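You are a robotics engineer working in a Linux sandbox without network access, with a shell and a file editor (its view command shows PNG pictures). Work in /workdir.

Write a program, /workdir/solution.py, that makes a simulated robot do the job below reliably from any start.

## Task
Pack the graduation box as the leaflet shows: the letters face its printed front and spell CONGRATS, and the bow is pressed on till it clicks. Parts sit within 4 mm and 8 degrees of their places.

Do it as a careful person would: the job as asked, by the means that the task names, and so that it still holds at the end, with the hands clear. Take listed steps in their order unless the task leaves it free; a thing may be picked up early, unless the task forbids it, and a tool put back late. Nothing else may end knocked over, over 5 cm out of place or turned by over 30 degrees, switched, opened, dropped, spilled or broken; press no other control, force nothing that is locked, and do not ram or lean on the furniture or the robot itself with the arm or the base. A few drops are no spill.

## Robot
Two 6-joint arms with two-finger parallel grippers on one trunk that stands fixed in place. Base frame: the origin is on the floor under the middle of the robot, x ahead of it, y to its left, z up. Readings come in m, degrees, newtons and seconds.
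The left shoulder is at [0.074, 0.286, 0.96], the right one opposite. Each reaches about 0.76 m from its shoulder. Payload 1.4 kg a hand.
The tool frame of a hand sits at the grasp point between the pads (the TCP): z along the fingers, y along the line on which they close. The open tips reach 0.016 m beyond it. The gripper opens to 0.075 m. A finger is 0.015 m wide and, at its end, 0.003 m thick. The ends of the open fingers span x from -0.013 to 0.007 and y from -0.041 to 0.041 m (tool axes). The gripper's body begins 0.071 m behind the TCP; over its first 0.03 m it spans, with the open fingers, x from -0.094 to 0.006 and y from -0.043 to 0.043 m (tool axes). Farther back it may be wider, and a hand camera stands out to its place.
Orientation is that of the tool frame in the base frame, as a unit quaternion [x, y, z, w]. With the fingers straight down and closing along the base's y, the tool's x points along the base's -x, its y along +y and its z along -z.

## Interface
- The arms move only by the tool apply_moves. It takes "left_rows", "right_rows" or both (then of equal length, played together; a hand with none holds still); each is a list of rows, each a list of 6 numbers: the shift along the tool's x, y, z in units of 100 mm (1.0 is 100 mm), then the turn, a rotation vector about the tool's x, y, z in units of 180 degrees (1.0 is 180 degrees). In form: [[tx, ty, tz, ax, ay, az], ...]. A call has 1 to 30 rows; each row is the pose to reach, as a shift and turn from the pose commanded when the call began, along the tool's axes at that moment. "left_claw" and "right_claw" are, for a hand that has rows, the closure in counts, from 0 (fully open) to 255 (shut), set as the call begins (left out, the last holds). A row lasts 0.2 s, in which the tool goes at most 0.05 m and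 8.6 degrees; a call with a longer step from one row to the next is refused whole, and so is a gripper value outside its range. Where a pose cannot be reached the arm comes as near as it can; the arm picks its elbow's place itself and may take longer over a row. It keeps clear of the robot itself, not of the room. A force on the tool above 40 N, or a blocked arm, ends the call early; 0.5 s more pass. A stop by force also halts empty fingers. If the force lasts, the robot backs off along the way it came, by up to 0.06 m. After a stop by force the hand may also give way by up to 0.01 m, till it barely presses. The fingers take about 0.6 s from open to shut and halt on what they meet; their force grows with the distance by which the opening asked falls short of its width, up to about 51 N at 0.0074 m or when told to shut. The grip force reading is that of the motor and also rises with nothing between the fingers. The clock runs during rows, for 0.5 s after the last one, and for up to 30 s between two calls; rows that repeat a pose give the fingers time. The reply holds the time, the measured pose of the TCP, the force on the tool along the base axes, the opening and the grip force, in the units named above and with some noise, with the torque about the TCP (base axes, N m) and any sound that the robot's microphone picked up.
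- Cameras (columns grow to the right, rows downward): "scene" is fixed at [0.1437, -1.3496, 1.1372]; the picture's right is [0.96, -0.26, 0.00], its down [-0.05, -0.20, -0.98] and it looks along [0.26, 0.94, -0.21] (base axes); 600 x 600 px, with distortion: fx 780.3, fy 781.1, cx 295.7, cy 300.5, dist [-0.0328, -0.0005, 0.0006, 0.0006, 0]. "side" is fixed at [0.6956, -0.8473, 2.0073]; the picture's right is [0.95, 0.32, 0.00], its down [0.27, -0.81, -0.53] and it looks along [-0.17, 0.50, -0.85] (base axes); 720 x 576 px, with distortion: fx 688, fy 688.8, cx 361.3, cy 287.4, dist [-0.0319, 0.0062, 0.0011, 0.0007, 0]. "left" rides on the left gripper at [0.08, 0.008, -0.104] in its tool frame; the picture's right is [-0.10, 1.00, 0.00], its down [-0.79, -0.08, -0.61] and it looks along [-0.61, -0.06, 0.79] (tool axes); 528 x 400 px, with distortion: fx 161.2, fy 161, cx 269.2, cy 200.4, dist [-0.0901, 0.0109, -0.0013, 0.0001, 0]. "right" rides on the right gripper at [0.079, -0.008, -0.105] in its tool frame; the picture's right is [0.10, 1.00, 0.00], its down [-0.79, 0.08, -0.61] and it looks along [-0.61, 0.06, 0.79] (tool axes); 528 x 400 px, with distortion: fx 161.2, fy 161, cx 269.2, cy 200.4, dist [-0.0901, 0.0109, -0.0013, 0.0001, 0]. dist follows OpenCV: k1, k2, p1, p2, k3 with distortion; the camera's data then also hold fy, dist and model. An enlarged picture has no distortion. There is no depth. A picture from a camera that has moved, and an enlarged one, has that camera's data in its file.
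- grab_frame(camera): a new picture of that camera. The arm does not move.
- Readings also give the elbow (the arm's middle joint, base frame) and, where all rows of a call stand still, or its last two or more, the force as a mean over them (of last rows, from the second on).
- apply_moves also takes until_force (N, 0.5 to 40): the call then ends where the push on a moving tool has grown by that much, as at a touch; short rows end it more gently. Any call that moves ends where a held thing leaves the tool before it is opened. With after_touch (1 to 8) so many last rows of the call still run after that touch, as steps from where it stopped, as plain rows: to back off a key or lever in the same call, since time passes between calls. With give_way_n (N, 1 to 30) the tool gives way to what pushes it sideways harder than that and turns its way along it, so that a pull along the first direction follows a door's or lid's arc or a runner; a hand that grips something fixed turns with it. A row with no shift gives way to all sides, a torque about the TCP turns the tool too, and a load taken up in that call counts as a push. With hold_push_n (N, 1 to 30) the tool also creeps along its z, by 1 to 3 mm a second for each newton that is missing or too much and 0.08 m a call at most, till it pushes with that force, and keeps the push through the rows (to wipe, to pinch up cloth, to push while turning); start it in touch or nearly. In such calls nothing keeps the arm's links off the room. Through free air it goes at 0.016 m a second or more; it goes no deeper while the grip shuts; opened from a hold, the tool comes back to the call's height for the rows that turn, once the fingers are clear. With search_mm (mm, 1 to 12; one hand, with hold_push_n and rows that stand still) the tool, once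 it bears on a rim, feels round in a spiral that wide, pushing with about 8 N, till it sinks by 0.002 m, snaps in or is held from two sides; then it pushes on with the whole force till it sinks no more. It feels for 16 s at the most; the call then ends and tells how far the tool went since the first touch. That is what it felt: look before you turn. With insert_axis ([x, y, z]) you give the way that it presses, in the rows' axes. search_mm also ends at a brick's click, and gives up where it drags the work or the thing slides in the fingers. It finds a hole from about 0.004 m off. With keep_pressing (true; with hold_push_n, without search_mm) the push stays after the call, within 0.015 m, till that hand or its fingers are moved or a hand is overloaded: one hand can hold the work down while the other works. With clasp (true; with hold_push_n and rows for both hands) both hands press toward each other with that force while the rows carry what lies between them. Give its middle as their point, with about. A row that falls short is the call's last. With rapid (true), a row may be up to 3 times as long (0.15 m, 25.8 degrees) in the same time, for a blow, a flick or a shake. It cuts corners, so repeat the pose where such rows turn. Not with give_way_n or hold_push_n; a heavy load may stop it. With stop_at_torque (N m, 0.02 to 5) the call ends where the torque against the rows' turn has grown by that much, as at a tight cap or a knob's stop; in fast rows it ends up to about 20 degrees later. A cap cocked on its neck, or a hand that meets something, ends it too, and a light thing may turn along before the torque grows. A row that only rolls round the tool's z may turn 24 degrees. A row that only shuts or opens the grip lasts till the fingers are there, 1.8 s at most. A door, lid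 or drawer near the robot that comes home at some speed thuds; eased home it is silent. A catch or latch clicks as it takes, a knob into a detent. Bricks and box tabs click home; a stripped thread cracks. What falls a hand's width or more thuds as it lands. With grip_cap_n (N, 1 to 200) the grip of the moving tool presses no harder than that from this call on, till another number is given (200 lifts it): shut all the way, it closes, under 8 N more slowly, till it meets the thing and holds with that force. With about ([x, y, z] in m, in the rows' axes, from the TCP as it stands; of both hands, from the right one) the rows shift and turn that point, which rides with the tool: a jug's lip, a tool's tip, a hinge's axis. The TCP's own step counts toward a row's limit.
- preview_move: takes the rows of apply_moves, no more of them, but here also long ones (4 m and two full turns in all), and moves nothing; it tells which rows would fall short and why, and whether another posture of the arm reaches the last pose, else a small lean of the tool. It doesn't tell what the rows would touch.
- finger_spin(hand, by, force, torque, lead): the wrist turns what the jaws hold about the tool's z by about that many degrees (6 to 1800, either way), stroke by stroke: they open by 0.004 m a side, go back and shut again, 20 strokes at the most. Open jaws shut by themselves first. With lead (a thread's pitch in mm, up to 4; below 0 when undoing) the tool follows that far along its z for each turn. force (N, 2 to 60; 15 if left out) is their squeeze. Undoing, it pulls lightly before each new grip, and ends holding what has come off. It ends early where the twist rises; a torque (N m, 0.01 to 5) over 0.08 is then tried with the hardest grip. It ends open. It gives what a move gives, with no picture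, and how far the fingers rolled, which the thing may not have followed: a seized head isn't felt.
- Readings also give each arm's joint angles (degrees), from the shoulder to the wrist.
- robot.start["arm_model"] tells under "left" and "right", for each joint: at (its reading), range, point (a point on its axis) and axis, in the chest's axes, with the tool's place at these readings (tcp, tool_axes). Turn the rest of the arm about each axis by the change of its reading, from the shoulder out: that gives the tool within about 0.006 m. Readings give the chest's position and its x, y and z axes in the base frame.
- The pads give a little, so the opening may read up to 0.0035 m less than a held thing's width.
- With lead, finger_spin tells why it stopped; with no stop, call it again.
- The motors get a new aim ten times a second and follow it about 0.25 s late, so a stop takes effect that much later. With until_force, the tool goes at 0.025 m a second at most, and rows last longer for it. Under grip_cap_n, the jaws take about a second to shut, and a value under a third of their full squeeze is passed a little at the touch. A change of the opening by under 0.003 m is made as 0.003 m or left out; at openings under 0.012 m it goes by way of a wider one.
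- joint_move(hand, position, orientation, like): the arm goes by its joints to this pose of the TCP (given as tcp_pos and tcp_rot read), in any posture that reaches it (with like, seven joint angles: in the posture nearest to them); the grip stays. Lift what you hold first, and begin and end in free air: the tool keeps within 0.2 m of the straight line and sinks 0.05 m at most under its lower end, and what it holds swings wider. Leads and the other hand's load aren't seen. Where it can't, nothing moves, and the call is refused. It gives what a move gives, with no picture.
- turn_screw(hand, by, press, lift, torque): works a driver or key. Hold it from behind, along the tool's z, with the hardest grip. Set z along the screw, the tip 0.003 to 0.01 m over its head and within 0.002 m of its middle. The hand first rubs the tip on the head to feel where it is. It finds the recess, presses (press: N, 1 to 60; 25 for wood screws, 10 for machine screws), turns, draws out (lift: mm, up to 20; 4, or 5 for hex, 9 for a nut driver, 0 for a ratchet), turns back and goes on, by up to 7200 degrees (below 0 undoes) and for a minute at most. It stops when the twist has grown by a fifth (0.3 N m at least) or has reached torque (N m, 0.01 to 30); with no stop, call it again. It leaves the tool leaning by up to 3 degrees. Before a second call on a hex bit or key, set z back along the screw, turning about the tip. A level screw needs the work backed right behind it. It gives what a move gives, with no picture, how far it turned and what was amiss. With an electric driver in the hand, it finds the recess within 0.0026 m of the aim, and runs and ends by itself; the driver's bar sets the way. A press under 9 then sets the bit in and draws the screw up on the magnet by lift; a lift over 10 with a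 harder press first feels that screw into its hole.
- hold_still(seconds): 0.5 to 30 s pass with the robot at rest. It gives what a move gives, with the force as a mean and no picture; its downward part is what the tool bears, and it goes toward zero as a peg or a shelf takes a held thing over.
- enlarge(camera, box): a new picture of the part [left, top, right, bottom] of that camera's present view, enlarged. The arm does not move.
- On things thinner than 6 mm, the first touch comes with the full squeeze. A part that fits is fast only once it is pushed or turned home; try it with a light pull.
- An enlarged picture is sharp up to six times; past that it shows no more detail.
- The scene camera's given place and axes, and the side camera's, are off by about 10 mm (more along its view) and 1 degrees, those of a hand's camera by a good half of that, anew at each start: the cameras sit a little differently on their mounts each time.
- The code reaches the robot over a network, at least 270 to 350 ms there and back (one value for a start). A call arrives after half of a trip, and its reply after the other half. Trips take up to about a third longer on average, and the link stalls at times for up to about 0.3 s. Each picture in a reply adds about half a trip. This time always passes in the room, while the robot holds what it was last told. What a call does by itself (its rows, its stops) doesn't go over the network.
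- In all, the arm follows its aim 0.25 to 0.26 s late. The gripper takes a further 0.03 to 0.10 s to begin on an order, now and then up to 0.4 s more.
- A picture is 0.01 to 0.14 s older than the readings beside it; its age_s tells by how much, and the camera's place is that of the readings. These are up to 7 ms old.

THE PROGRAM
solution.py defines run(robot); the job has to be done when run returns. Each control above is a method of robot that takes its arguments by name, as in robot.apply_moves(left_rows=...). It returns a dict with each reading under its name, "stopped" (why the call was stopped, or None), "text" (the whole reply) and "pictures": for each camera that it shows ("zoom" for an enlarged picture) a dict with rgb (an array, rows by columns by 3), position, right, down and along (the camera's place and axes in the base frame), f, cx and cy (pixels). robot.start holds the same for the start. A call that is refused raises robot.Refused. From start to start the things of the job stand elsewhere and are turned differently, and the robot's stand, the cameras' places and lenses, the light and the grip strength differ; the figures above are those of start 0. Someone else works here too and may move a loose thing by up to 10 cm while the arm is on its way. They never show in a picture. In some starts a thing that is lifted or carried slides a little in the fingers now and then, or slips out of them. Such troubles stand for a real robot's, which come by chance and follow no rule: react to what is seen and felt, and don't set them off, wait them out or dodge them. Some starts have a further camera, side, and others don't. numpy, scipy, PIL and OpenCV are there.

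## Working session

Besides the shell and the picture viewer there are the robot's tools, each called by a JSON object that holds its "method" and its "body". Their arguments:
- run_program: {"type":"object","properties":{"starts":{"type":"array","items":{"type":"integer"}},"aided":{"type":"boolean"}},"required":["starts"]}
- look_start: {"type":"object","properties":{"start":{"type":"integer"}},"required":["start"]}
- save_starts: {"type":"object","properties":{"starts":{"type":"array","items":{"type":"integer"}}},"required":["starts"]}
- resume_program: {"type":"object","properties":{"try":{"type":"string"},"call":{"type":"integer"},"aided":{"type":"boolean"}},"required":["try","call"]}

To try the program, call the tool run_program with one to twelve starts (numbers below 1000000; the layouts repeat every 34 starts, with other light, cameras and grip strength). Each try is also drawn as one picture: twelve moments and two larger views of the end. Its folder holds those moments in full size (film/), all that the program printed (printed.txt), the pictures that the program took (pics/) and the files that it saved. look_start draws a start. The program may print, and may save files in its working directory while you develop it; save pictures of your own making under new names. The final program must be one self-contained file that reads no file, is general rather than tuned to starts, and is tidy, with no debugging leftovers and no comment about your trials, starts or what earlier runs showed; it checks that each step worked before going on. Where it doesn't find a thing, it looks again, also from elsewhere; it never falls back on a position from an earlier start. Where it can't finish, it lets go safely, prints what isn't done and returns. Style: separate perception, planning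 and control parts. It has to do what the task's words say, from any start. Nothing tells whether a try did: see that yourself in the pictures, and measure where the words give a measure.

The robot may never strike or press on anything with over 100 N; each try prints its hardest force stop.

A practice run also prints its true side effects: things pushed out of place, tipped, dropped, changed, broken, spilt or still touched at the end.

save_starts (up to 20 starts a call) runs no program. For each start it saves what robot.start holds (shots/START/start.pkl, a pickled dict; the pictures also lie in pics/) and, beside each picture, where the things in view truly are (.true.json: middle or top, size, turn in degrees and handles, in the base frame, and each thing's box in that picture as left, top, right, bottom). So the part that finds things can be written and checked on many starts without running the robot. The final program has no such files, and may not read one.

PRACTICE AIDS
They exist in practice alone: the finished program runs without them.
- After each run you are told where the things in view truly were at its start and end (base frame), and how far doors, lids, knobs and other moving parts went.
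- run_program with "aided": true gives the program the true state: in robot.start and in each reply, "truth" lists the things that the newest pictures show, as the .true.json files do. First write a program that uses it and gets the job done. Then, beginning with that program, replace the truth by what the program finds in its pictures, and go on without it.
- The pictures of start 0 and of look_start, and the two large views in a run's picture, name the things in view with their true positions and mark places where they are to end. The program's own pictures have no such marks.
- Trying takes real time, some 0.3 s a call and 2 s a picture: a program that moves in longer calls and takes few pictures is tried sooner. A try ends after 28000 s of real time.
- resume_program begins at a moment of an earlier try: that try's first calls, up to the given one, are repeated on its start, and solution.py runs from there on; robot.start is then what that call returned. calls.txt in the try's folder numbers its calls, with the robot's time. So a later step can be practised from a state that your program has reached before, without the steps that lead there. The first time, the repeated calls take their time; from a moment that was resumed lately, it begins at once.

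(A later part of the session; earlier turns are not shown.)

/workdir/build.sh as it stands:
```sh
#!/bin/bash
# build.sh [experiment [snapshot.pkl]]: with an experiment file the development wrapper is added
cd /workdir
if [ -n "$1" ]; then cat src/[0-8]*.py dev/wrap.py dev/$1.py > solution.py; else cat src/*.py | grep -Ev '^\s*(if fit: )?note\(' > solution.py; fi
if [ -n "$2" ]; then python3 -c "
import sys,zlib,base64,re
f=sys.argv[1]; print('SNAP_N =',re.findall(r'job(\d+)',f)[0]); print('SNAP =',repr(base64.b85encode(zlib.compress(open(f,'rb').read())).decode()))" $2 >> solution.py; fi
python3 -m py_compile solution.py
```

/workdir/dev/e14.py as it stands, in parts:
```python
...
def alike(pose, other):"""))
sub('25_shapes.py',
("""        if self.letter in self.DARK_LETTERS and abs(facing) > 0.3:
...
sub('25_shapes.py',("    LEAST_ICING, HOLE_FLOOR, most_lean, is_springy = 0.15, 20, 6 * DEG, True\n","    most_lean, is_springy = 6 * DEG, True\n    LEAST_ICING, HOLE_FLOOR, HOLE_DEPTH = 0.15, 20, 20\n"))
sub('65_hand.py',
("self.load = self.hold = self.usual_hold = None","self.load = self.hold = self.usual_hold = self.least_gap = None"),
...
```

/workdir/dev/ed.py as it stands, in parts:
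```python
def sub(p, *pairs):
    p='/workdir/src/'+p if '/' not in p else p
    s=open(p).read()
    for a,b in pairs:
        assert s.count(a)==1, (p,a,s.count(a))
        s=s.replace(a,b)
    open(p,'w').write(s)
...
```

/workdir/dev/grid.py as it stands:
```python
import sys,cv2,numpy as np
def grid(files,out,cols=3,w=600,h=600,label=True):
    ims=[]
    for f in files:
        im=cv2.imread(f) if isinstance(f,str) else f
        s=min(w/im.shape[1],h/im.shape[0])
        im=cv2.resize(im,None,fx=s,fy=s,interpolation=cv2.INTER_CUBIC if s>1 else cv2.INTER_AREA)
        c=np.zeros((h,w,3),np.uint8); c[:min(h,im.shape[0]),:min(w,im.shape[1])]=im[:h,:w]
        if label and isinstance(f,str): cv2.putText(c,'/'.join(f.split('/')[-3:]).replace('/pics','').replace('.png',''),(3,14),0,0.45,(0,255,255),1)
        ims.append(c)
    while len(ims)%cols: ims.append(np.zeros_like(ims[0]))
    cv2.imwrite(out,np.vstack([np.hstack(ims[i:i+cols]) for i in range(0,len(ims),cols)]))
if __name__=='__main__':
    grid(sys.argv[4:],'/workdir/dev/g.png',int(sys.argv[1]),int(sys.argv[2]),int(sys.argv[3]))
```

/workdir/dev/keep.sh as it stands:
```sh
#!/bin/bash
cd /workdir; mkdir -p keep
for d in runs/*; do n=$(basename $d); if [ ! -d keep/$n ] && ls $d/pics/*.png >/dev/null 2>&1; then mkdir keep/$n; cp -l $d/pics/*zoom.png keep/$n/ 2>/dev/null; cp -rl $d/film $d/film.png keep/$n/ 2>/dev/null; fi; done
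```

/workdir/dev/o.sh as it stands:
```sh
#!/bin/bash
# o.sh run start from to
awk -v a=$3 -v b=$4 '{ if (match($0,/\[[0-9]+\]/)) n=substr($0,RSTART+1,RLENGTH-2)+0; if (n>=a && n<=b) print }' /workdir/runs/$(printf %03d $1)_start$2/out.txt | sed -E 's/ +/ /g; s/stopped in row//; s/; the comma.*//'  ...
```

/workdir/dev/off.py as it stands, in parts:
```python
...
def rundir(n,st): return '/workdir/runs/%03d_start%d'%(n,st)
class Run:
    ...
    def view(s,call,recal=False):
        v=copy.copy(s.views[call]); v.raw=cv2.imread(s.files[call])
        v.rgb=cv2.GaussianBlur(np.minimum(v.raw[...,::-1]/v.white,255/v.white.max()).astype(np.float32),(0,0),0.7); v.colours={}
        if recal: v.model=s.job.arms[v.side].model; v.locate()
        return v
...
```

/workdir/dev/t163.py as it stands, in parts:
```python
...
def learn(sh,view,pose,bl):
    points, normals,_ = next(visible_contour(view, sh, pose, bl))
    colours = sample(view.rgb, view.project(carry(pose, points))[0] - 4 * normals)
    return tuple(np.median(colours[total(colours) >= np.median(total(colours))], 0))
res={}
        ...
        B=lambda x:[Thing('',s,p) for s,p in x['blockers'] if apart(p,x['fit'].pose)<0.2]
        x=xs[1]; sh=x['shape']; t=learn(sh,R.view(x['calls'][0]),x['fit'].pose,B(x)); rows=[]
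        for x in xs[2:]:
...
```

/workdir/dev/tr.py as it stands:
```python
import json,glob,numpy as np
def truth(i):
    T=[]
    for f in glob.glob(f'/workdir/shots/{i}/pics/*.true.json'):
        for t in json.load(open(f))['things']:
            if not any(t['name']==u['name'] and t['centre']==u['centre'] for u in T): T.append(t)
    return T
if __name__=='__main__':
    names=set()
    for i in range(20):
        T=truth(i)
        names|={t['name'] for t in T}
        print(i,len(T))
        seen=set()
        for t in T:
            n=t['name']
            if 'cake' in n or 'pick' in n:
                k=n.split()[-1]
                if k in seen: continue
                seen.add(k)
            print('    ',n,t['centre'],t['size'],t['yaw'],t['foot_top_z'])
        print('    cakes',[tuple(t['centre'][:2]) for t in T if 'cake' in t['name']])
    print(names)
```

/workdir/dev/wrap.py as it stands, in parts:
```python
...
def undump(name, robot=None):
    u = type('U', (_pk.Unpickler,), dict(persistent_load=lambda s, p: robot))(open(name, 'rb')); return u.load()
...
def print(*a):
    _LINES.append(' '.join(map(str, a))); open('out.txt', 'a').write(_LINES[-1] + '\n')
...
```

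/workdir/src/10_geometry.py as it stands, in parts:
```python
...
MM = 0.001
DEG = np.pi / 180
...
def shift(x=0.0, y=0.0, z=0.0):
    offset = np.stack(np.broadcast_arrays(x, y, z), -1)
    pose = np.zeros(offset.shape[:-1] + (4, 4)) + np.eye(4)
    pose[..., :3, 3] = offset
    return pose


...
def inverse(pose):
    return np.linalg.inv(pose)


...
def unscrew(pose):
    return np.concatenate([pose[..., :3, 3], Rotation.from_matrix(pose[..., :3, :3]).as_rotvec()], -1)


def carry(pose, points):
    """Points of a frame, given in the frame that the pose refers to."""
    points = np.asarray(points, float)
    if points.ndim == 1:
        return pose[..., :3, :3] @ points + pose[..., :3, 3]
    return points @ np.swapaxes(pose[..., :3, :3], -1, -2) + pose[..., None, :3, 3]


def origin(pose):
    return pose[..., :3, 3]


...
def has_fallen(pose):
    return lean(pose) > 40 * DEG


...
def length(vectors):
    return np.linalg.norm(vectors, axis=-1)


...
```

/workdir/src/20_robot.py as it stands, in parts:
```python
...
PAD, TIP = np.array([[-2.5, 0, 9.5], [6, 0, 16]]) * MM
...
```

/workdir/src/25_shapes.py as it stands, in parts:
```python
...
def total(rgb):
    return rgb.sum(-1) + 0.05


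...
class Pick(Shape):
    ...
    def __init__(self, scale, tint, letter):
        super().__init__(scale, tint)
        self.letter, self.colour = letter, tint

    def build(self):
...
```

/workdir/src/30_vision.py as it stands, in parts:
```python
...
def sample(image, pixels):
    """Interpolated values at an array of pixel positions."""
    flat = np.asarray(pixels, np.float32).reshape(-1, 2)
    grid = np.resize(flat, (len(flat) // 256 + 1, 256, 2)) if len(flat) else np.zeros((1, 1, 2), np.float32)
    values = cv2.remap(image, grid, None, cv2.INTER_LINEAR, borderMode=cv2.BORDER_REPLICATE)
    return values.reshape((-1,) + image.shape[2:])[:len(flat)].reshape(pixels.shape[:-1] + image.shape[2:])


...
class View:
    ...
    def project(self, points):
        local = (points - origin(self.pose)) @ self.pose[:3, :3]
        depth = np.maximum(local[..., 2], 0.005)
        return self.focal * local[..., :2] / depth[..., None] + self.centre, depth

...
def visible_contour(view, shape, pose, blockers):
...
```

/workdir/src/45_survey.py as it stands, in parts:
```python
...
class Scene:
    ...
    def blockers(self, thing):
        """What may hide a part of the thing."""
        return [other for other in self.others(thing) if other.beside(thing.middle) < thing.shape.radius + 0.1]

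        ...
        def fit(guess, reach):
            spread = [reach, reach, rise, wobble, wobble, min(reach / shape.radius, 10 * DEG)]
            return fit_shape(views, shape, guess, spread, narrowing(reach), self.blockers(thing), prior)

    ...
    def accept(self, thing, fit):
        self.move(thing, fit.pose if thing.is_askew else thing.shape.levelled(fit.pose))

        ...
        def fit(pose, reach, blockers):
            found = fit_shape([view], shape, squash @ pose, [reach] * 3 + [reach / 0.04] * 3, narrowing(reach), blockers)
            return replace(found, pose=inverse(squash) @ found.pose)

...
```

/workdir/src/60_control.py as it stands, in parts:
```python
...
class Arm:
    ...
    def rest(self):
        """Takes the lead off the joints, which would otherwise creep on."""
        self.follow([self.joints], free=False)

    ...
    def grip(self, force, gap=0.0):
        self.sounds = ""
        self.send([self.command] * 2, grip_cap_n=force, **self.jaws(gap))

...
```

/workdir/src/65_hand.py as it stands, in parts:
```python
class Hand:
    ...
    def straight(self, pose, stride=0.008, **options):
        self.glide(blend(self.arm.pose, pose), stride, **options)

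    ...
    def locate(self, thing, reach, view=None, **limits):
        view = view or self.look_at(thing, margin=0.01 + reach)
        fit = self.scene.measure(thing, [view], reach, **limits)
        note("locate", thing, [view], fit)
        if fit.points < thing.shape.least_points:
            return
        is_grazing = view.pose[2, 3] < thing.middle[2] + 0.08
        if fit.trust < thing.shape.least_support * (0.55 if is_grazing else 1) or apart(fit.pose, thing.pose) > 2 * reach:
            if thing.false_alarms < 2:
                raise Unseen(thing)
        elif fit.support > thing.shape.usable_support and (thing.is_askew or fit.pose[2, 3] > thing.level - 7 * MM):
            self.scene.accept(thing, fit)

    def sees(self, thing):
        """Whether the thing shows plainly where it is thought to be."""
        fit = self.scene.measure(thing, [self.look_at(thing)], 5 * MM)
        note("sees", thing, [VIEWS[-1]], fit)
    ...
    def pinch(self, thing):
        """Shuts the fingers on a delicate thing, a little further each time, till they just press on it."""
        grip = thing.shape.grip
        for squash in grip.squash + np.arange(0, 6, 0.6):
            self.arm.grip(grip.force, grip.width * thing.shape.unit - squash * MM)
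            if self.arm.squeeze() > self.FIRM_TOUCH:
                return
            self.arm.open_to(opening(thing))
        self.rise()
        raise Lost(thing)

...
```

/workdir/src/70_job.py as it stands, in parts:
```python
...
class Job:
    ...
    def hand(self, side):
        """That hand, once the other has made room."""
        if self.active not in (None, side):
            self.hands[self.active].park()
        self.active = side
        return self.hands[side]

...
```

```bash
cd /workdir/dev; sed -i 's/x=xs\[1\]; sh/x=xs[2]; sh/' t163.py; python3 t163.py | tail -18 | cut -c1-170; sed -n 260,350p ../src/30_vision.py
```

```text
78/61 | O [0.63 0.34 0.03] loc [0.45 0.79 0.72] hold [0.92 0.97 0.97]
73/36 | O [0.57 0.32 0.12] loc [0.62 0.53 0.58] hold [0.87 0.87 0.86] | N [0.47 0.41 0.12] loc [0.88 0.87 0.87] hold [0.9  0.91 0.91]
76/27 | O [0.57 0.29 0.14] loc [0.98 0.98 0.98] hold [0.91 0.91 0.91] | N [0.51 0.41 0.08] loc [0.66 0.67 0.67] hold [0.85 0.87 0.87]
76/30 | O [0.58 0.3  0.12] loc [0.71 0.5  0.67] hold [0.92 0.92 0.92] | N [0.5  0.44 0.06] loc [0.83 0.83 0.83] hold [0.87 0.87 0.87]
74/75 | O [0.59 0.29 0.12] loc [0.87 0.88 0.87] hold [0.96 0.95 0.96] | N [0.51 0.4  0.1 ] loc [0.7  0.7  0.69] hold [0.84 0.84 0.83]
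72/76 | O [0.54 0.3  0.16] loc [0.98 0.98 0.98] hold [0.93 0.93 0.93] | N [0.45 0.39 0.15] loc [0.82 0.81 0.84] hold [0.89 0.89 0.89]
73/120 | O [0.66 0.33 0.01] loc [0.74 0.82 0.8 ] hold [0.81 0.86 0.84] | N [0.54 0.45 0.01] loc [0.89 0.89 0.92] hold [0.9  0.92 0.93]
75/25 | O [0.56 0.32 0.13] loc [0.93 0.86 0.9 ] hold [0.86 0.83 0.85] | N [0.47 0.41 0.12] loc [0.72 0.76 0.77] hold [0.74 0.8  0.79]
75/22 | O [0.69 0.29 0.02] loc [0.79 0.79 0.79] hold [0.97 0.98 0.98] | N [0.55 0.42 0.03] loc [0.84 0.85 0.86] hold [0.91 0.91 0.91]
78/55 | O [0.6  0.35 0.05] loc [0.79 0.77 0.77] hold [0.91 0.89 0.91] | N [0.48 0.45 0.06] loc [0.9  0.91 0.91] hold [0.91 0.91 0.91]
C loc [0.957 0.952 0.955] [0.845 0.822 0.845] hold [0.955 0.956 0.958] [0.867 0.865 0.866]
O loc [0.876 0.885 0.894] [0.613 0.546 0.671] hold [0.961 0.962 0.964] [0.883 0.874 0.874]
N loc [0.873 0.873 0.877] [0.692 0.692 0.687] hold [0.902 0.908 0.908] [0.84  0.87  0.849]
G loc [0.974 0.973 0.973] [0.95  0.954 0.954] hold [0.969 0.968 0.969] [0.912 0.912 0.912]
R loc [0.995 0.994 0.995] [0.964 0.97  0.971] hold [0.946 0.942 0.943] [0.804 0.791 0.805]
A loc [0.978 0.983 0.982] [0.925 0.938 0.938] hold [0.967 0.969 0.97 ] [0.899 0.899 0.899]
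T loc [0.956 0.956 0.956] [0.897 0.897 0.897] hold [0.91  0.911 0.911] [0.788 0.788 0.788]
S loc [0.961 0.973 0.97 ] [0.899 0.913 0.913] hold [0.941 0.946 0.945] [0.805 0.806 0.805]
    return np.array(scores)


def candidates(views, shape, table, count=1, allowed=None, contents=None):
    """The places on the table where the patterns of the shape and of its contents show best, as (score, pose)."""
    scores = pattern_scores(views, shape, table)
    if contents:
        scores = (scores + pattern_scores(views, contents, table)) / 2
    score, which, spots = np.max(scores, 0).ravel(), np.argmax(scores, 0).ravel(), lattice(PLAN_X, PLAN_Y)
    if allowed:
        score[~allowed(spots)] = -1
    found = []
    for _ in range(count):
        best = np.argmax(score)
        found.append((float(score[best]), shape.from_plan(views, upright(*spots[best], table, shape.plan_yaws[which[best]]))))
        score[length(spots - spots[best]) < 0.04] = -1
    return found


def patches(views, tint, radius, table, allowed, count=4):
    """The points at which all views show a patch of that colour and radius best."""
    heights, scores = table + np.arange(4, 115, 10) * MM, []
    distance = np.hypot(*np.mgrid[-15:16, -15:16]) * PLAN_CELL / radius
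    inside, ring = distance < 0.9, (distance > 1.2) & (distance < 1.7)
    kernel = (inside / inside.sum() - 0.7 * ring / ring.sum()).astype(np.float32)
    for height in heights:
        pixels = [view.project(lattice(PLAN_X, PLAN_Y, [height]))[0].reshape(len(PLAN_X), -1, 2) for view in views]
        plans = [view.shows(spots) * np.exp(sample(view.colour(tint), spots)) for view, spots in zip(views, pixels)]
        scores.append(np.min([cv2.filter2D(plan, -1, kernel) for plan in plans], 0))
    score, points, found = np.stack(scores, -1).ravel(), lattice(PLAN_X, PLAN_Y, heights), []
    points = points[np.argsort(-score)[:20000]]
    points = points[allowed(points)]
    while len(points) and len(found) < count:
        found.append(points[0])
        points = points[length((points - points[0]) * [1, 1, 0.2]) > 2 * radius]
    return found


class Eye:
    """The camera on one hand."""

    WIDE = (100, 20, 440, 277)
    FINGERS = (180, 150, 360, 286)

    def __init__(self, robot, arm):
        self.robot, self.arm = robot, arm
        first = robot.start["pictures"][arm.side]
        self.lens = first["f"], np.array([first["cx"], first["cy"]]), first["dist"]
        self.size = np.array(first["rgb"].shape[1::-1])
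        self.mount = inverse(arm.reading) @ self.stated_pose(first)
        arm.model.mount = arm.model.camera_in_hand = self.mount
        self.tints, self.level = [], 180.0

    @staticmethod
    def stated_pose(picture):
        pose = shift(*picture["position"])
        pose[:3, :3] = Rotation.from_matrix(np.c_[picture["right"], picture["down"], picture["along"]]).as_matrix()
        return pose

    def look(self, box=WIDE):
        picture = self.robot.enlarge(camera=self.arm.side, box=[int(edge) for edge in box])["pictures"]["zoom"]
        joints = self.arm.model.backward(self.stated_pose(picture) @ inverse(self.mount))
        return View(picture, self.white(picture["rgb"]), joints, self.arm.lag, self.arm.gap, self.arm.model)

    def white(self, rgb):
        """The table's colour in this picture: the camera's tint at the picture's exposure."""
        pixels = cv2.resize(np.asarray(rgb, np.float32), None, fx=0.25, fy=0.25, interpolation=cv2.INTER_AREA).reshape(-1, 3)
        if len(self.tints) < 15:
            usable = pixels[pixels.max(1) < 245]
            bright = np.median(usable[usable.min(1) >= np.percentile(usable.min(1), 70)], 0)
            self.tints.append(bright / bright.mean())
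        tint = np.median(self.tints, 0)
        plain = pixels / tint
        plain = plain[(saturation(plain) < 0.05) & (plain.min(1) > 90)]
        if len(plain) > 0.03 * len(pixels):
            self.level = np.percentile(plain.mean(1), 65)
        return (tint * self.level).astype(np.float32)

    def look_at(self, points):
        """A picture that is filled by the points."""
        focal, centre, distortion = self.lens
        local = carry(inverse(self.arm.model.camera(self.arm.joints)), points)
        rays = np.clip(local[:, :2] / np.maximum(local[:, 2:], 0.01), -1.5, 1.5)
        radius = np.sum(rays ** 2, 1, keepdims=True)
        pixels = centre + focal * rays * (1 + distortion[0] * radius + distortion[1] * radius ** 2)
        low, high = pixels.min(0), pixels.max(0)
        half = self.size / 2 * np.clip(np.max((high - low) / self.size), 1 / 6, 0.68)
        middle = np.clip((low + high) / 2, half, self.size - half)
        return self.look(np.r_[middle - half, middle + half])
```

```bash
cd /workdir/dev; sed -i 's/x=xs\[2\]; sh/x=xs[0]; sh/' t163.py; python3 t163.py | tail -18 | cut -c1-170; cat ed.py
```

```text
78/61 | O [0.55 0.39 0.06] loc [0.45 0.45 0.45] hold [0.92 0.92 0.92]
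73/36 | O [0.54 0.32 0.14] loc [0.62 0.63 0.65] hold [0.87 0.85 0.86] | N [0.46 0.41 0.13] loc [0.88 0.89 0.9 ] hold [0.9 0.9 0.9]
76/27 | O [0.57 0.29 0.13] loc [0.98 0.98 0.98] hold [0.91 0.91 0.91] | N [0.51 0.4  0.09] loc [0.66 0.68 0.69] hold [0.85 0.87 0.87]
76/30 | O [0.58 0.33 0.09] loc [0.71 0.71 0.71] hold [0.92 0.92 0.92] | N [0.48 0.43 0.09] loc [0.83 0.89 0.87] hold [0.87 0.88 0.87]
74/75 | O [0.56 0.29 0.14] loc [0.87 0.87 0.87] hold [0.96 0.96 0.96] | N [0.5  0.4  0.11] loc [0.7  0.69 0.7 ] hold [0.84 0.84 0.84]
72/76 | O [0.52 0.3  0.18] loc [0.98 0.98 0.98] hold [0.93 0.93 0.93] | N [0.46 0.39 0.15] loc [0.82 0.84 0.83] hold [0.89 0.89 0.89]
73/120 | O [0.64 0.35 0.01] loc [0.74 0.77 0.77] hold [0.81 0.84 0.83] | N [0.53 0.47 0.  ] loc [0.89 0.92 0.91] hold [0.9  0.93 0.93]
75/25 | O [0.53 0.32 0.15] loc [0.93 0.98 0.96] hold [0.86 0.87 0.86] | N [0.46 0.41 0.13] loc [0.72 0.8  0.79] hold [0.74 0.79 0.79]
75/22 | O [0.65 0.3  0.05] loc [0.79 0.79 0.79] hold [0.97 0.97 0.97] | N [0.55 0.44 0.01] loc [0.84 0.86 0.86] hold [0.91 0.91 0.91]
78/55 | O [0.59 0.35 0.06] loc [0.79 0.74 0.79] hold [0.91 0.91 0.91] | N [0.48 0.46 0.06] loc [0.9  0.91 0.91] hold [0.91 0.92 0.92]
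C loc [0.957 0.957 0.957] [0.845 0.856 0.845] hold [0.955 0.955 0.955] [0.867 0.866 0.868]
O loc [0.876 0.879 0.88 ] [0.613 0.61  0.612] hold [0.961 0.959 0.961] [0.883 0.878 0.875]
N loc [0.873 0.885 0.883] [0.692 0.689 0.695] hold [0.902 0.91  0.91 ] [0.84  0.864 0.856]
G loc [0.974 0.972 0.973] [0.95 0.95 0.94] hold [0.969 0.969 0.969] [0.912 0.912 0.912]
R loc [0.995 0.993 0.995] [0.964 0.964 0.971] hold [0.946 0.942 0.944] [0.804 0.791 0.795]
A loc [0.978 0.984 0.984] [0.925 0.939 0.939] hold [0.967 0.97  0.97 ] [0.899 0.899 0.899]
T loc [0.956 0.956 0.956] [0.897 0.897 0.897] hold [0.91  0.911 0.911] [0.788 0.788 0.788]
S loc [0.961 0.97  0.969] [0.899 0.913 0.905] hold [0.941 0.944 0.944] [0.805 0.805 0.805]

def sub(p, *pairs):
    p='/workdir/src/'+p if '/' not in p else p
    s=open(p).read()
    for a,b in pairs:
        assert s.count(a)==1, (p,a,s.count(a))
        s=s.replace(a,b)
    open(p,'w').write(s)
def cut(p,a,b,new):
    p='/workdir/src/'+p if '/' not in p else p
    s=open(p).read(); i=s.index(a); j=s.index(b,i+1) if b else len(s)
    open(p,'w').write(s[:i]+new+s[j:])
```

```bash
cd /workdir/dev; python3 - <<'E'
s=open('t163.py').read()
s=s.replace("    return tuple(np.median(colours[total","    colours = colours[colours.max(1) < 0.96 * view.rgb.max()]\n    if len(colours)<12: return sh.tint\n    return tuple(np.median(colours[total")
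open('t163.py','w').write(s)
E
python3 t163.py | tail -18 | cut -c1-170
```

```text
78/61 | O [0.56 0.38 0.06] loc [0.45 0.45 0.45] hold [0.92 0.92 0.92]
73/36 | O [0.54 0.32 0.14] loc [0.62 0.63 0.65] hold [0.87 0.85 0.86] | N [0.46 0.41 0.13] loc [0.88 0.89 0.9 ] hold [0.9 0.9 0.9]
76/27 | O [0.57 0.29 0.14] loc [0.98 0.98 0.98] hold [0.91 0.91 0.91] | N [0.51 0.4  0.09] loc [0.66 0.68 0.68] hold [0.85 0.85 0.87]
76/30 | O [0.58 0.33 0.09] loc [0.71 0.71 0.71] hold [0.92 0.92 0.92] | N [0.49 0.43 0.08] loc [0.83 0.87 0.84] hold [0.87 0.87 0.87]
74/75 | O [0.56 0.29 0.14] loc [0.87 0.87 0.87] hold [0.96 0.96 0.96] | N [0.5  0.4  0.11] loc [0.7  0.69 0.7 ] hold [0.84 0.84 0.84]
72/76 | O [0.53 0.3  0.17] loc [0.98 0.98 0.98] hold [0.93 0.93 0.93] | N [0.45 0.39 0.16] loc [0.82 0.82 0.83] hold [0.89 0.89 0.89]
73/120 | O [0.64 0.35 0.01] loc [0.74 0.77 0.77] hold [0.81 0.84 0.83] | N [0.53 0.47 0.  ] loc [0.89 0.92 0.91] hold [0.9  0.93 0.93]
75/25 | O [0.53 0.32 0.15] loc [0.93 0.98 0.96] hold [0.86 0.87 0.86] | N [0.46 0.41 0.13] loc [0.72 0.8  0.79] hold [0.74 0.79 0.79]
75/22 | O [0.65 0.3  0.05] loc [0.79 0.79 0.79] hold [0.97 0.97 0.97] | N [0.55 0.44 0.01] loc [0.84 0.86 0.86] hold [0.91 0.91 0.91]
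78/55 | O [0.59 0.35 0.05] loc [0.79 0.73 0.8 ] hold [0.91 0.89 0.91] | N [0.48 0.45 0.06] loc [0.9  0.91 0.91] hold [0.91 0.92 0.91]
C loc [0.957 0.956 0.956] [0.845 0.856 0.845] hold [0.955 0.955 0.955] [0.867 0.864 0.868]
O loc [0.876 0.88  0.88 ] [0.613 0.615 0.617] hold [0.961 0.96  0.961] [0.883 0.877 0.875]
N loc [0.873 0.881 0.88 ] [0.692 0.688 0.692] hold [0.902 0.91  0.909] [0.84  0.853 0.856]
G loc [0.974 0.972 0.973] [0.95 0.95 0.94] hold [0.969 0.969 0.969] [0.912 0.912 0.912]
R loc [0.995 0.993 0.995] [0.964 0.964 0.971] hold [0.946 0.942 0.944] [0.804 0.791 0.795]
A loc [0.978 0.984 0.984] [0.925 0.939 0.939] hold [0.967 0.97  0.97 ] [0.899 0.899 0.899]
T loc [0.956 0.956 0.956] [0.897 0.897 0.897] hold [0.91  0.911 0.911] [0.788 0.788 0.788]
S loc [0.961 0.972 0.969] [0.899 0.913 0.912] hold [0.941 0.945 0.945] [0.805 0.805 0.805]
```

```bash
cd /workdir/dev; python3 - <<'E'
from off import *
R=Run(78,61)
for c in (706,708):
    x=[x for x in R.notes if 'calls' in x and x['calls'][-1]==c][-1]; v=R.view(c); sh=x['shape']; pose=x['fit'].pose
    p,nn,col=next(visible_contour(v,sh,pose,[])); px=v.project(carry(pose,p))[0]
    print(c,v.white,v.rgb.max(),len(p)); print(sample(v.raw[...,::-1].astype(np.float32),(px-4*nn)[::8]).round().astype(int).tolist())
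E
```

```text
706 [241.899 261.331 246.346] 0.9757753 77
[[243, 142, 10], [255, 155, 16], [254, 160, 13], [255, 180, 27], [255, 188, 22], [254, 196, 40], [255, 157, 14], [235, 144, 22], [230, 140, 19], [240, 143, 11]]
708 [220.175 237.862 224.223] 1.0720519 130
[[201, 115, 2], [223, 129, 11], [225, 133, 21], [203, 118, 12], [199, 117, 12], [213, 131, 19], [217, 137, 16], [245, 162, 30], [255, 175, 46], [255, 171, 26], [225, 136, 10], [214, 128, 7], [200, 118, 4], [200, 119, 5], [210, 124, 5], [211, 126, 9], [210, 124, 10]]
```

```bash
cd /workdir; cp -r src src_bak_078; cd dev; python3 - <<'E'
from ed import *
sub('25_shapes.py',
("""        self.letter, self.colour = letter, tint
""","""        self.letter, self.colour, self.is_tint_rough = letter, tint, True

    def refine_tint(self, view, pose, blockers):
        \"\"\"Takes its colour anew from the first close picture that is not overexposed.\"\"\"
        points, normals, _ = next(visible_contour(view, self, pose, blockers))
        colours = sample(view.rgb, view.project(carry(pose, points))[0] - 4 * normals)
        lit = np.median(colours[total(colours) >= np.median(total(colours))], 0)
        if self.is_tint_rough and lit.max() < 0.96 * view.rgb.max():
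            self.colour = self.tint = tuple(lit)
            self.is_tint_rough = False
"""))
sub('65_hand.py',
("""            self.scene.accept(thing, fit)

""","""            self.scene.accept(thing, fit)
            if thing.base is self.scene.rack and fit.support > 0.85:
                thing.shape.refine_tint(view, fit.pose, self.scene.blockers(thing))

"""),
("""        grip = thing.shape.grip
        for squash in grip.squash + np.arange(0, 6, 0.6):
""","""        grip, short = thing.shape.grip, (thing.middle - carry(self.arm.pose, PAD))[:2]
        if length(short) > 10 * MM and not has_fallen(thing.pose):
            # It would slip from a pinch by its edge, so the arm stretches out as far as it can.
            self.straight(shift(*0.65 * short) @ self.arm.pose)
            self.arm.rest()
        for squash in grip.squash + np.arange(0, 9, 0.6):
"""))
E
cd ..; cat dev/x7.py; ./build.sh x7 runs/078_start57/job487.pkl; sed -n 1,3p runs/078_start57/calls.txt; grep -n "^48[5-9] " runs/078_start57/calls.txt
```

```text
def run(robot):
    import traceback
    try: spy, job = resume(robot); job.pack(); job.stand_clear(); _b.print('DONE')
    except Trouble as e: _b.print('TROUBLE', e)
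    except Exception as e: print(traceback.format_exc()); _b.print('CRASH', repr(e)[:100])
    finally: finish(_b._SPY)
1 3.0 s apply_moves
2 6.5 s apply_moves
3 12.6 s apply_moves
485:485 895.5 s apply_moves
486:486 898.0 s apply_moves
487:487 898.4 s enlarge
488:488 911.0 s apply_moves
489:489 912.1 s joint_move
```

{"method": "resume_program", "body": {"try": "runs/078_start57", "call": 487, "aided": true}}

```text
start 57: the program ran to its end; ended at 1082 s after 108 calls; force stops 0; side effects: none; picture: runs/079_start57/film.png
truly, at the start (base frame, m): graduation gift box middle [0.64, -0.074, 0.756], turned -100.0 degrees; card insert middle [0.615, -0.404, 0.761], turned -94.0 degrees; chocolate bite cake middle [0.568, 0.286, 0.763], turned -107.0 degrees; lemon bite cake middle [0.468, 0.338, 0.763], turned -3.0 degrees; red velvet bite cake middle [0.445, 0.169, 0.763], turned 94.0 degrees; lemon bite cake middle [0.505, -0.018, 0.763], turned 93.0 degrees; lemon bite cake middle [0.442, 0.247, 0.763], turned 21.0 degrees; red velvet bite cake middle [0.546, 0.431, 0.763], turned 172.0 degrees; lemon bite cake middle [0.767, 0.122, 0.763], turned 125.0 degrees; chocolate bite cake middle [0.537, 0.205, 0.763], turned -53.0 degrees; red letter pick middle [0.416, -0.346, 0.775], turned -108.0 degrees; orange letter pick middle [0.451, -0.412, 0.775], turned -108.0 degrees; yellow letter pick middle [0.448, -0.251, 0.775], turned -108.0 degrees; green letter pick middle [0.482, -0.314, 0.775], turned -108.0 degrees; teal letter pick middle [0.401, -0.396, 0.775], turned -108.0 degrees; blue letter pick middle [0.497, -0.266, 0.775], turned -108.0 degrees
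truly, at the end (base frame, m): graduation gift box middle [0.504, -0.045, 0.756], turned -89.0 degrees; card insert middle [0.504, -0.045, 0.764], turned -89.0 degrees; chocolate bite cake middle [0.536, 0.047, 0.767], turned -156.0 degrees; lemon bite cake middle [0.468, 0.045, 0.767], turned -66.0 degrees; red velvet bite cake middle [0.469, -0.015, 0.767], turned 69.0 degrees; lemon bite cake middle [0.538, -0.015, 0.767], turned 114.0 degrees; lemon bite cake middle [0.539, -0.137, 0.767], turned -34.0 degrees; red velvet bite cake middle [0.538, -0.077, 0.767], turned 112.0 degrees; lemon bite cake middle [0.775, 0.122, 0.763], turned 137.0 degrees; chocolate bite cake middle [0.533, 0.296, 0.763], turned -51.0 degrees; red letter pick middle [0.416, -0.346, 0.775], turned -108.0 degrees; orange letter pick middle [0.451, -0.412, 0.775], turned -108.0 degrees; yellow letter pick middle [0.448, -0.251, 0.775], turned -108.0 degrees; green letter pick middle [0.482, -0.314, 0.775], turned -108.0 degrees; teal letter pick middle [0.401, -0.396, 0.775], turned -108.0 degrees; blue letter pick middle [0.497, -0.266, 0.775], turned -108.0 degrees
[587] lost lemon cake; TROUBLE the lemon cake is out of reach
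```

```bash
cd /workdir/dev; ./o.sh 79 57 0 900 150; python3 - <<'E'
from off import *
R=Run(79,57); j=undump(rundir(78,57)+'/job487.pkl'); m=j.arms['left'].model
out=''
for n,name,kw,e in R.log:
    if 496<n<587:
        if name=='apply_moves' and 'grip_cap_n' in kw: out+='\n%d claw %.1f: %s %s'%(n,75*(1-kw['left_claw']/255),e['left_tcp_pos'],e['left_joint angles'])
        out+=' %.1f'%(e['left_gripper_force'])
print(out)
for x in R.moves:
    if 493<x['call']<500: print(x['call'],x['goal']/DEG,x['q']/DEG,carry(m.hand(x['q']),PAD))
E
```

```text
== lemon cake left tilt 60 cost 16.3 lean 0 hand 59 -> table lean 0
[491] locate lemon cake sup 0.82 n 244 d -1.8 3.5 2.7 | -0.0 0.8 0.5 | truth 2.1 6.5 2.1 yaw -22.0
[493] locate lemon cake sup 0.68 n 240 d -2.2 -1.5 -1.8 | -0.1 0.6 -0.7 | truth -0.2 5.1 0.3 yaw 22.3
[495] down lemon cake err -1.0 -0.9 -2.3 | 0.1 0.2 -0.2 gap 60.6 grip 0.1 F 0.6 -0.3 0.1 J3 30
[497] locate lemon cake sup 0.82 n 257 d -1.5 -0.1 -0.4 | -0.0 0.1 -0.5 | truth -1.8 5.0 -0.1 yaw 21.8
[582] gripped lemon cake err 4.0 1.3 -6.3 | 0.3 0.7 -0.6 gap 33.8 grip 0.9 F 2.6 -1.0 1.4 J3 25
[587] locate lemon cake sup 0.15 n 213 d 16.2 -4.1 1.3 | -0.0 0.1 -5.5 | truth -60.6 18.5 0.7 yaw 4.2
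[587] LOST lemon cake
[594] seen lemon cake ['0.74/247/3', '0.47/219/18', '0.58/106/127', '0.32/158/90'] 0
[595] again lemon cake sup 0.80 n 205 d -4.9 -0.5 0.2 | 0.2 0.2 -0.9 | truth 2.6 2.9 -0.4 yaw -22.0Traceback (most recent call last):
  File "<stdin>", line 7, in <module>
KeyError: 'left_gripper_force'
```

```bash
cd /workdir/dev; python3 - <<'E'
from off import *
R=Run(79,57); j=undump(rundir(78,57)+'/job487.pkl'); m=j.arms['left'].model
out=''
for n,name,kw,e in R.log:
    if 496<n<587 and name!='enlarge':
        if name=='apply_moves' and 'grip_cap_n' in kw: out+='\n%d claw %.1f: %s %s'%(n,75*(1-kw['left_claw']/255),e['left_tcp_pos'],e['left_joint angles'])
        out+=' %.1f'%(e['left_gripper_force'])
print(out)
for x in R.moves:
    if 493<x['call']<500: print(x['call'],x['goal']/DEG,x['q']/DEG,carry(m.hand(x['q']),PAD))
print(origin(m.camera_in_hand),origin(m.mount),unscrew(inverse(m.mount)@m.camera_in_hand))
for n,st in [(78,s) for s in (55,57,58,61,64,67,111,119)]+[(76,s) for s in range(27,34)]:
    j=undump(rundir(n,st)+'/'+min([os.path.basename(f) for f in glob.glob(rundir(n,st)+'/job*.pkl')],key=lambda f:int(f[3:-4]))); R=Run(n,st); out='%d %.3f'%(st,j.scene.scale)
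    side={x['call']:x['side'] for x in R.moves}
    for s in ('left','right'):
        g=[(43.7*j.scene.scale-x['gap']*1e3) for x in R.notes if x['kind']=='gripped' and 'cake' in x['name'] and side[max(c for c in side if c<x['call'])]==s]
        out+=' | %s %s'%((origin(j.arms[s].model.camera_in_hand)/MM).round(1),np.round(g,1))
    print(out)
E
grep -n "def sight_fingers" -A25 ../src/40_calibration.py
```

```text
 0.1 0.2
500 claw 41.8: [0.7519, 0.1288, 0.7748] [15.9, 87.2, 0.0, 24.3, 10.7, 100.3, 7.0] 0.1 0.9 0.2 0.0 0.5 0.1
506 claw 41.2: [0.7494, 0.129, 0.7681] [15.9, 87.2, 0.0, 25.5, 10.1, 100.2, 7.0] 0.0 0.1 0.0 0.2 0.1 0.1
512 claw 40.6: [0.7494, 0.129, 0.7682] [15.9, 87.2, 0.0, 25.5, 10.1, 100.2, 7.0] 0.2 0.2 0.5 0.2 0.2 0.0
518 claw 40.0: [0.7494, 0.129, 0.7682] [15.9, 87.2, 0.0, 25.5, 10.1, 100.2, 7.0] 0.1 0.6 0.3 0.4 0.2 0.1
524 claw 39.4: [0.7494, 0.129, 0.7682] [15.9, 87.2, 0.0, 25.5, 10.1, 100.2, 7.0] 0.0 0.1 0.1 0.0 0.1 0.0
530 claw 38.8: [0.7494, 0.129, 0.7682] [15.9, 87.2, 0.0, 25.5, 10.0, 100.2, 7.0] 0.9 0.5 0.0 0.1 0.1 0.0
536 claw 38.2: [0.7494, 0.129, 0.7682] [15.9, 87.2, 0.0, 25.5, 10.0, 100.2, 7.0] 0.0 0.0 0.0 0.1 0.0 0.1
542 claw 37.6: [0.7494, 0.129, 0.7682] [15.9, 87.2, 0.0, 25.5, 10.0, 100.2, 7.0] 0.1 0.0 0.1 0.1 0.1 0.0
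548 claw 36.8: [0.7494, 0.129, 0.7682] [15.9, 87.2, 0.0, 25.5, 10.0, 100.2, 7.0] 0.0 0.0 0.1 0.1 0.1 0.0
554 claw 36.2: [0.7494, 0.129, 0.7682] [15.9, 87.2, 0.0, 25.5, 10.0, 100.2, 7.0] 0.0 0.1 0.0 0.2 0.1 0.2
560 claw 35.6: [0.7494, 0.129, 0.7682] [15.9, 87.2, 0.0, 25.5, 10.0, 100.2, 7.0] 0.1 0.1 0.1 0.1 0.0 0.0
566 claw 35.0: [0.7494, 0.129, 0.7682] [15.9, 87.2, 0.0, 25.5, 10.0, 100.1, 7.0] 0.0 0.0 0.1 0.1 0.1 0.0
572 claw 34.4: [0.7494, 0.129, 0.7682] [15.9, 87.2, 0.0, 25.5, 10.0, 100.1, 7.0] 0.1 0.0 0.1 0.0 0.0 0.0
578 claw 33.8: [0.7494, 0.129, 0.7682] [15.9, 87.2, 0.0, 25.5, 10.0, 100.1, 7.0] 0.9 0.7 0.7 0.8 0.7 0.1 0.2 0.1 0.1
494 [ 16.077  82.19   30.934   9.042 100.698   7.563] [ 16.081  82.955  29.669   9.703 100.934   7.683] [0.755 0.128 0.788]
495 [ 16.095  84.259  30.383   7.518 100.715   7.57 ] [ 16.158  84.247  30.837   7.227 100.653   7.45 ] [0.753 0.127 0.772]
496 [ 16.158  84.247  30.837   7.227 100.653   7.45 ] [ 16.098  84.337  30.554   7.368 100.618   7.397] [0.753 0.127 0.772]
498 [ 16.052  87.5    24.     10.663 100.604   7.339] [ 16.016  87.094  24.983   9.87  100.308   7.152] [0.759 0.127 0.773]
499 [ 16.016  87.094  24.983   9.87  100.308   7.152] [ 16.046  87.378  24.011  10.656 100.432   7.115] [0.76  0.127 0.774]
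[ 0.082  0.01  -0.097] [ 0.081  0.01  -0.097] [-0.001 -0.001 -0.    -0.002  0.004  0.   ]
55 0.983 | [  82.7    8.7 -101.3] [0.9 0.8 2.8 1.7] | [  76.9  -10.6 -104.8] [3.2 1.1 0.9 0.8]
57 0.977 | [ 81.9  10.  -96.6] [2.7 3.8 2.9 4.5 3.7 3.2 1.1] | [  73.1   -8.4 -103.1] [1.6]
58 0.942 | [  80.3    9.1 -105.3] [1.1 1.  1.4 1.2 1.1 1.  0.5 1.4 1.1 3.2 3. ] | [  84.3   -4.3 -101.4] []
61 1.004 | [ 74.5  -0.7 -95.3] [3.2 1.1 1.1 1.9 1.9 1.9 0.9 2.7] | [ 74.9 -16.2 -97.9] [1.9 3.4 3.4]
64 1.003 | [  73.2   -0.2 -105. ] [ 1.   1.7 -0.1  1.   1.7 -0.5  1.3  1.  -0.5  1.7  0.6  2.8  1.7] | [  79.4   -4.9 -103.1] []
67 0.990 | [  83.1    6.5 -115.3] [ 1.2  3.3  2.7  2.5  2.7 -0.1  2.   0.9  1.2  0.9] | [  78.7   -4.6 -104.5] []
111 0.987 | [  75.5    6.2 -101.2] [1.1 2.6 2.6 2.6 2.8 2.8 2.  0.9 2.6 2.6] | [ 72.8 -11.6 -96. ] []
119 0.945 | [  75.1    7.  -102.6] [1.3 3.1 3.1 1.3 1.  1.7 1.7 3.1 1.3 1.  2.1] | [ 72.9  -5.5 -98.4] []
27 1.001 | [  79.5    4.8 -102.2] [2.8 2.8 2.8 2.8 2.8 2.8 2.8] | [ 75.3 -12.1 -98.5] [3.8 2.8 2.8 3.5 2.8]
28 0.939 | [ 72.7   7.4 -95.6] [1.9 2.8 2.8 2.7 2.8 2.6 1.4 1.3] | [ 81.6  -8.4 -98.4] [2.8]
29 0.961 | [  81.9    8.6 -109.3] [1.4 3.  1.8 2.8 2.8 1.8 2.8] | [  83.3  -10.3 -108.5] [1.2]
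30 1.003 | [  77.5    6.5 -100.1] [-0.2 -0.5 -0.5 -0.2 -0.2  0.6  3.3  0.9  0.6 -0.5 -0.2 -0.2  0.9  0.6  0.9] | [  79.7   -4.5 -103.2] [1.1]
31 0.941 | [ 82.4   4.2 -97.2] [1.4 1.3 1.1 1.9 1.  4. ] | [ 81.5  -8.6 -98.6] [1.9 2.8]
32 0.950 | [  80.7    5.  -109.5] [2.3 2.6 2.6 2.6 2.6 2.3 1.2 1. ] | [  81.4  -11.  -104.5] [2.8 2.6 2.8]
33 0.994 | [ 73.9   9.2 -97.2] [ 1.3  2.1  2.8  2.8 -0.2  2.8  2.1 -0.2  2.8] | [ 70.2  -5.2 -97.2] []
62:    def sight_fingers(self, side, views):
63-        """Finds the camera's true place on the hand from the outline of the fingers."""
64-        model = self.models[side]
65-        for view in views:
66-            view.pose = model.camera_in_hand
67-        reaches = np.array([14, 10, 7, 5, 3, 2, 1, 1]) * MM
68-        fit = fit_shape(views, Fingers(), np.eye(4), [8 * MM] * 3 + [0.5 * DEG] * 3, reaches)
69-        self.fingers_seen[side] = fit.support > 0.5
70-        model.camera_in_hand = inverse(fit.pose) @ model.camera_in_hand if self.fingers_seen[side] else model.mount
71-        self.refine([other for other, sights in self.sights.items() if sights])
72-
73-    def refine(self, sides, with_kit=True, rounds=30):
74-        """Fits from the present values and afresh; near a stretched elbow the fit has false minima."""
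75-        def misses(values, least_bend):
76-            if with_kit:
77-                self.kit = values[-5:].copy()
78-            self.errors.update(zip(sides, values[:len(sides) * len(self.SPREAD)].reshape(len(sides), -1).copy()))
79-            usual = [(self.kit[2] - self.first_table) / 0.05, (self.scale - 0.97) / 0.05]
80-            return np.concatenate([usual] + [self.apply(side, least_bend) for side in sides])
81-
82-        def solve(values, least_bend=0.0):
83-            return least_squares(misses, values, loss="soft_l1", f_scale=2, x_scale=steps, max_nfev=rounds, args=[least_bend])
84-
85-        errors, kit = np.concatenate([self.errors[side] for side in sides]), self.kit[:5 * with_kit]
86-        steps = np.r_[np.ones(len(errors)), np.full(len(kit), 0.01)]
87-        results = solve(np.r_[errors, kit]), solve(solve(np.r_[0 * errors, kit], 50 * DEG).x)
```

```bash
cd /workdir/dev; grep -n "43.7" ../src_bak_075/25_shapes.py; ./o.sh 78 58 0 1200 150 | grep -E "^== .*(table|tilt (5|6))" ; cat dry.py; cat dry.sh
```

```text
239:    symmetry, grip = 24, Grip([(0, 0, 0, 0), (-5, 0, 0, 3), (-9, 0, 0, 6)], 24, 15, 43.7, 200, squash=1, turn_costs=(0, 5, 5))
== red velvet cake left tilt 20 cost 1.0 lean 0 hand 20 -> table lean 0
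== lemon cake left tilt 20 cost 1.3 lean 0 hand 20 -> table lean 0
== bow left tilt 28 cost 2.4 lean 0 hand 27 -> table lean 0
== box left tilt 28 cost 0.8 lean 0 hand 27 -> table lean 0
== chocolate cake left tilt 56 cost 9.9 lean 0 hand 56 -> table lean 0
== lid left tilt 48 cost 6.8 lean 0 hand 48 -> table lean 0
# kinematic dry run of the whole job on all known layouts: dry.py [layouts]
from t100 import *
from plan import draw
import off
OUT=[]
class FakeHand:
    def __init__(s,job,side): s.job=job; s.scene=job.scene; s.side=side; s.load=None; s.arm=job.arms[side]
    def park(s): pass
    def rise(s): pass
    def take(s,thing,grasp): s.load=thing; thing.base=None; s.grasp=grasp
    def put(s,seat):
        t=s.load; s.load=None; d=apart(t.pose,seat.pose); s.scene.move(t,seat.pose); t.level=seat.pose[2,3]; t.base=seat.base if seat.base.shape else None
        if not t.base: OUT[-1]+='>t%d/%d'%(d*100,depth_in(s.scene.outline,origin(t.pose)[:2])*100)
        return True
    def drag(s,thing,grasp,step): s.scene.move(thing,thing.pose@step); OUT[-1]+='(%.2f,%.2f,%d)'%(*origin(thing.pose)[:2],wrap(heading(thing.pose)+np.pi/2)/DEG)
    def tow(s,thing,path,end): thing.pose=end; OUT.append('TOW%d'%len(path))
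def note2(kind,thing,a,b):
    if kind=='move':
        t=(np.pi-lean(a.grasp))/DEG; nm=thing.name[-1] if 'pick' in thing.name else thing.name[:1] if 'cake' in thing.name else thing.name[:3]
        OUT.append(nm+("'" if (a.side=='left')==('pick' in thing.name) else '')+('%d/%.0f'%(round(t),a.cost) if t>33 or a.cost>10 else ''))
off.note=note2
IMS=[]
for st,f in sorted(best.items()):
  if len(sys.argv)>1 and str(st) not in sys.argv[1:]: continue
  job=load(f); OUT.clear(); t0=time.time(); job.__dict__.update(seats={},cakes=[],destination=None,active=None)
  job.hands={s:FakeHand(job,s) for s in job.arms}; job.straighten_letters=lambda:True
  for t in job.scene.things: t.false_alarms=0
  IMS.append(draw(job.scene,(),str(st)))
  try:
    job.line_box(); job.fill_box(); job.spell(); job.cover(); job.place(job.scene.bow,job.seat(job.scene.lid,0,0,Lid.TOP+2,14))
  except Trouble as e: OUT.append('TROUBLE %s'%e)
  IMS.append(draw(job.scene,(),str(st)))
  print(st,'<>'[int(abs(wrap(heading(job.scene.box.pose)+np.pi/2))>np.pi/2)],*[o for o in OUT if len(o)>3 or "'" in o and o[0]!='i'],'%.0fs'%(time.time()-t0),flush=True)
if len(IMS)<9: show(IMS,2,900,520)
#!/bin/bash
export OMP_NUM_THREADS=1 OPENBLAS_NUM_THREADS=1
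python3 dry.py $(seq 0 2 33) > d0.txt 2>&1 & python3 dry.py $(seq 1 2 33) > d1.txt 2>&1; wait; cat d0.txt d1.txt | sort -n
```

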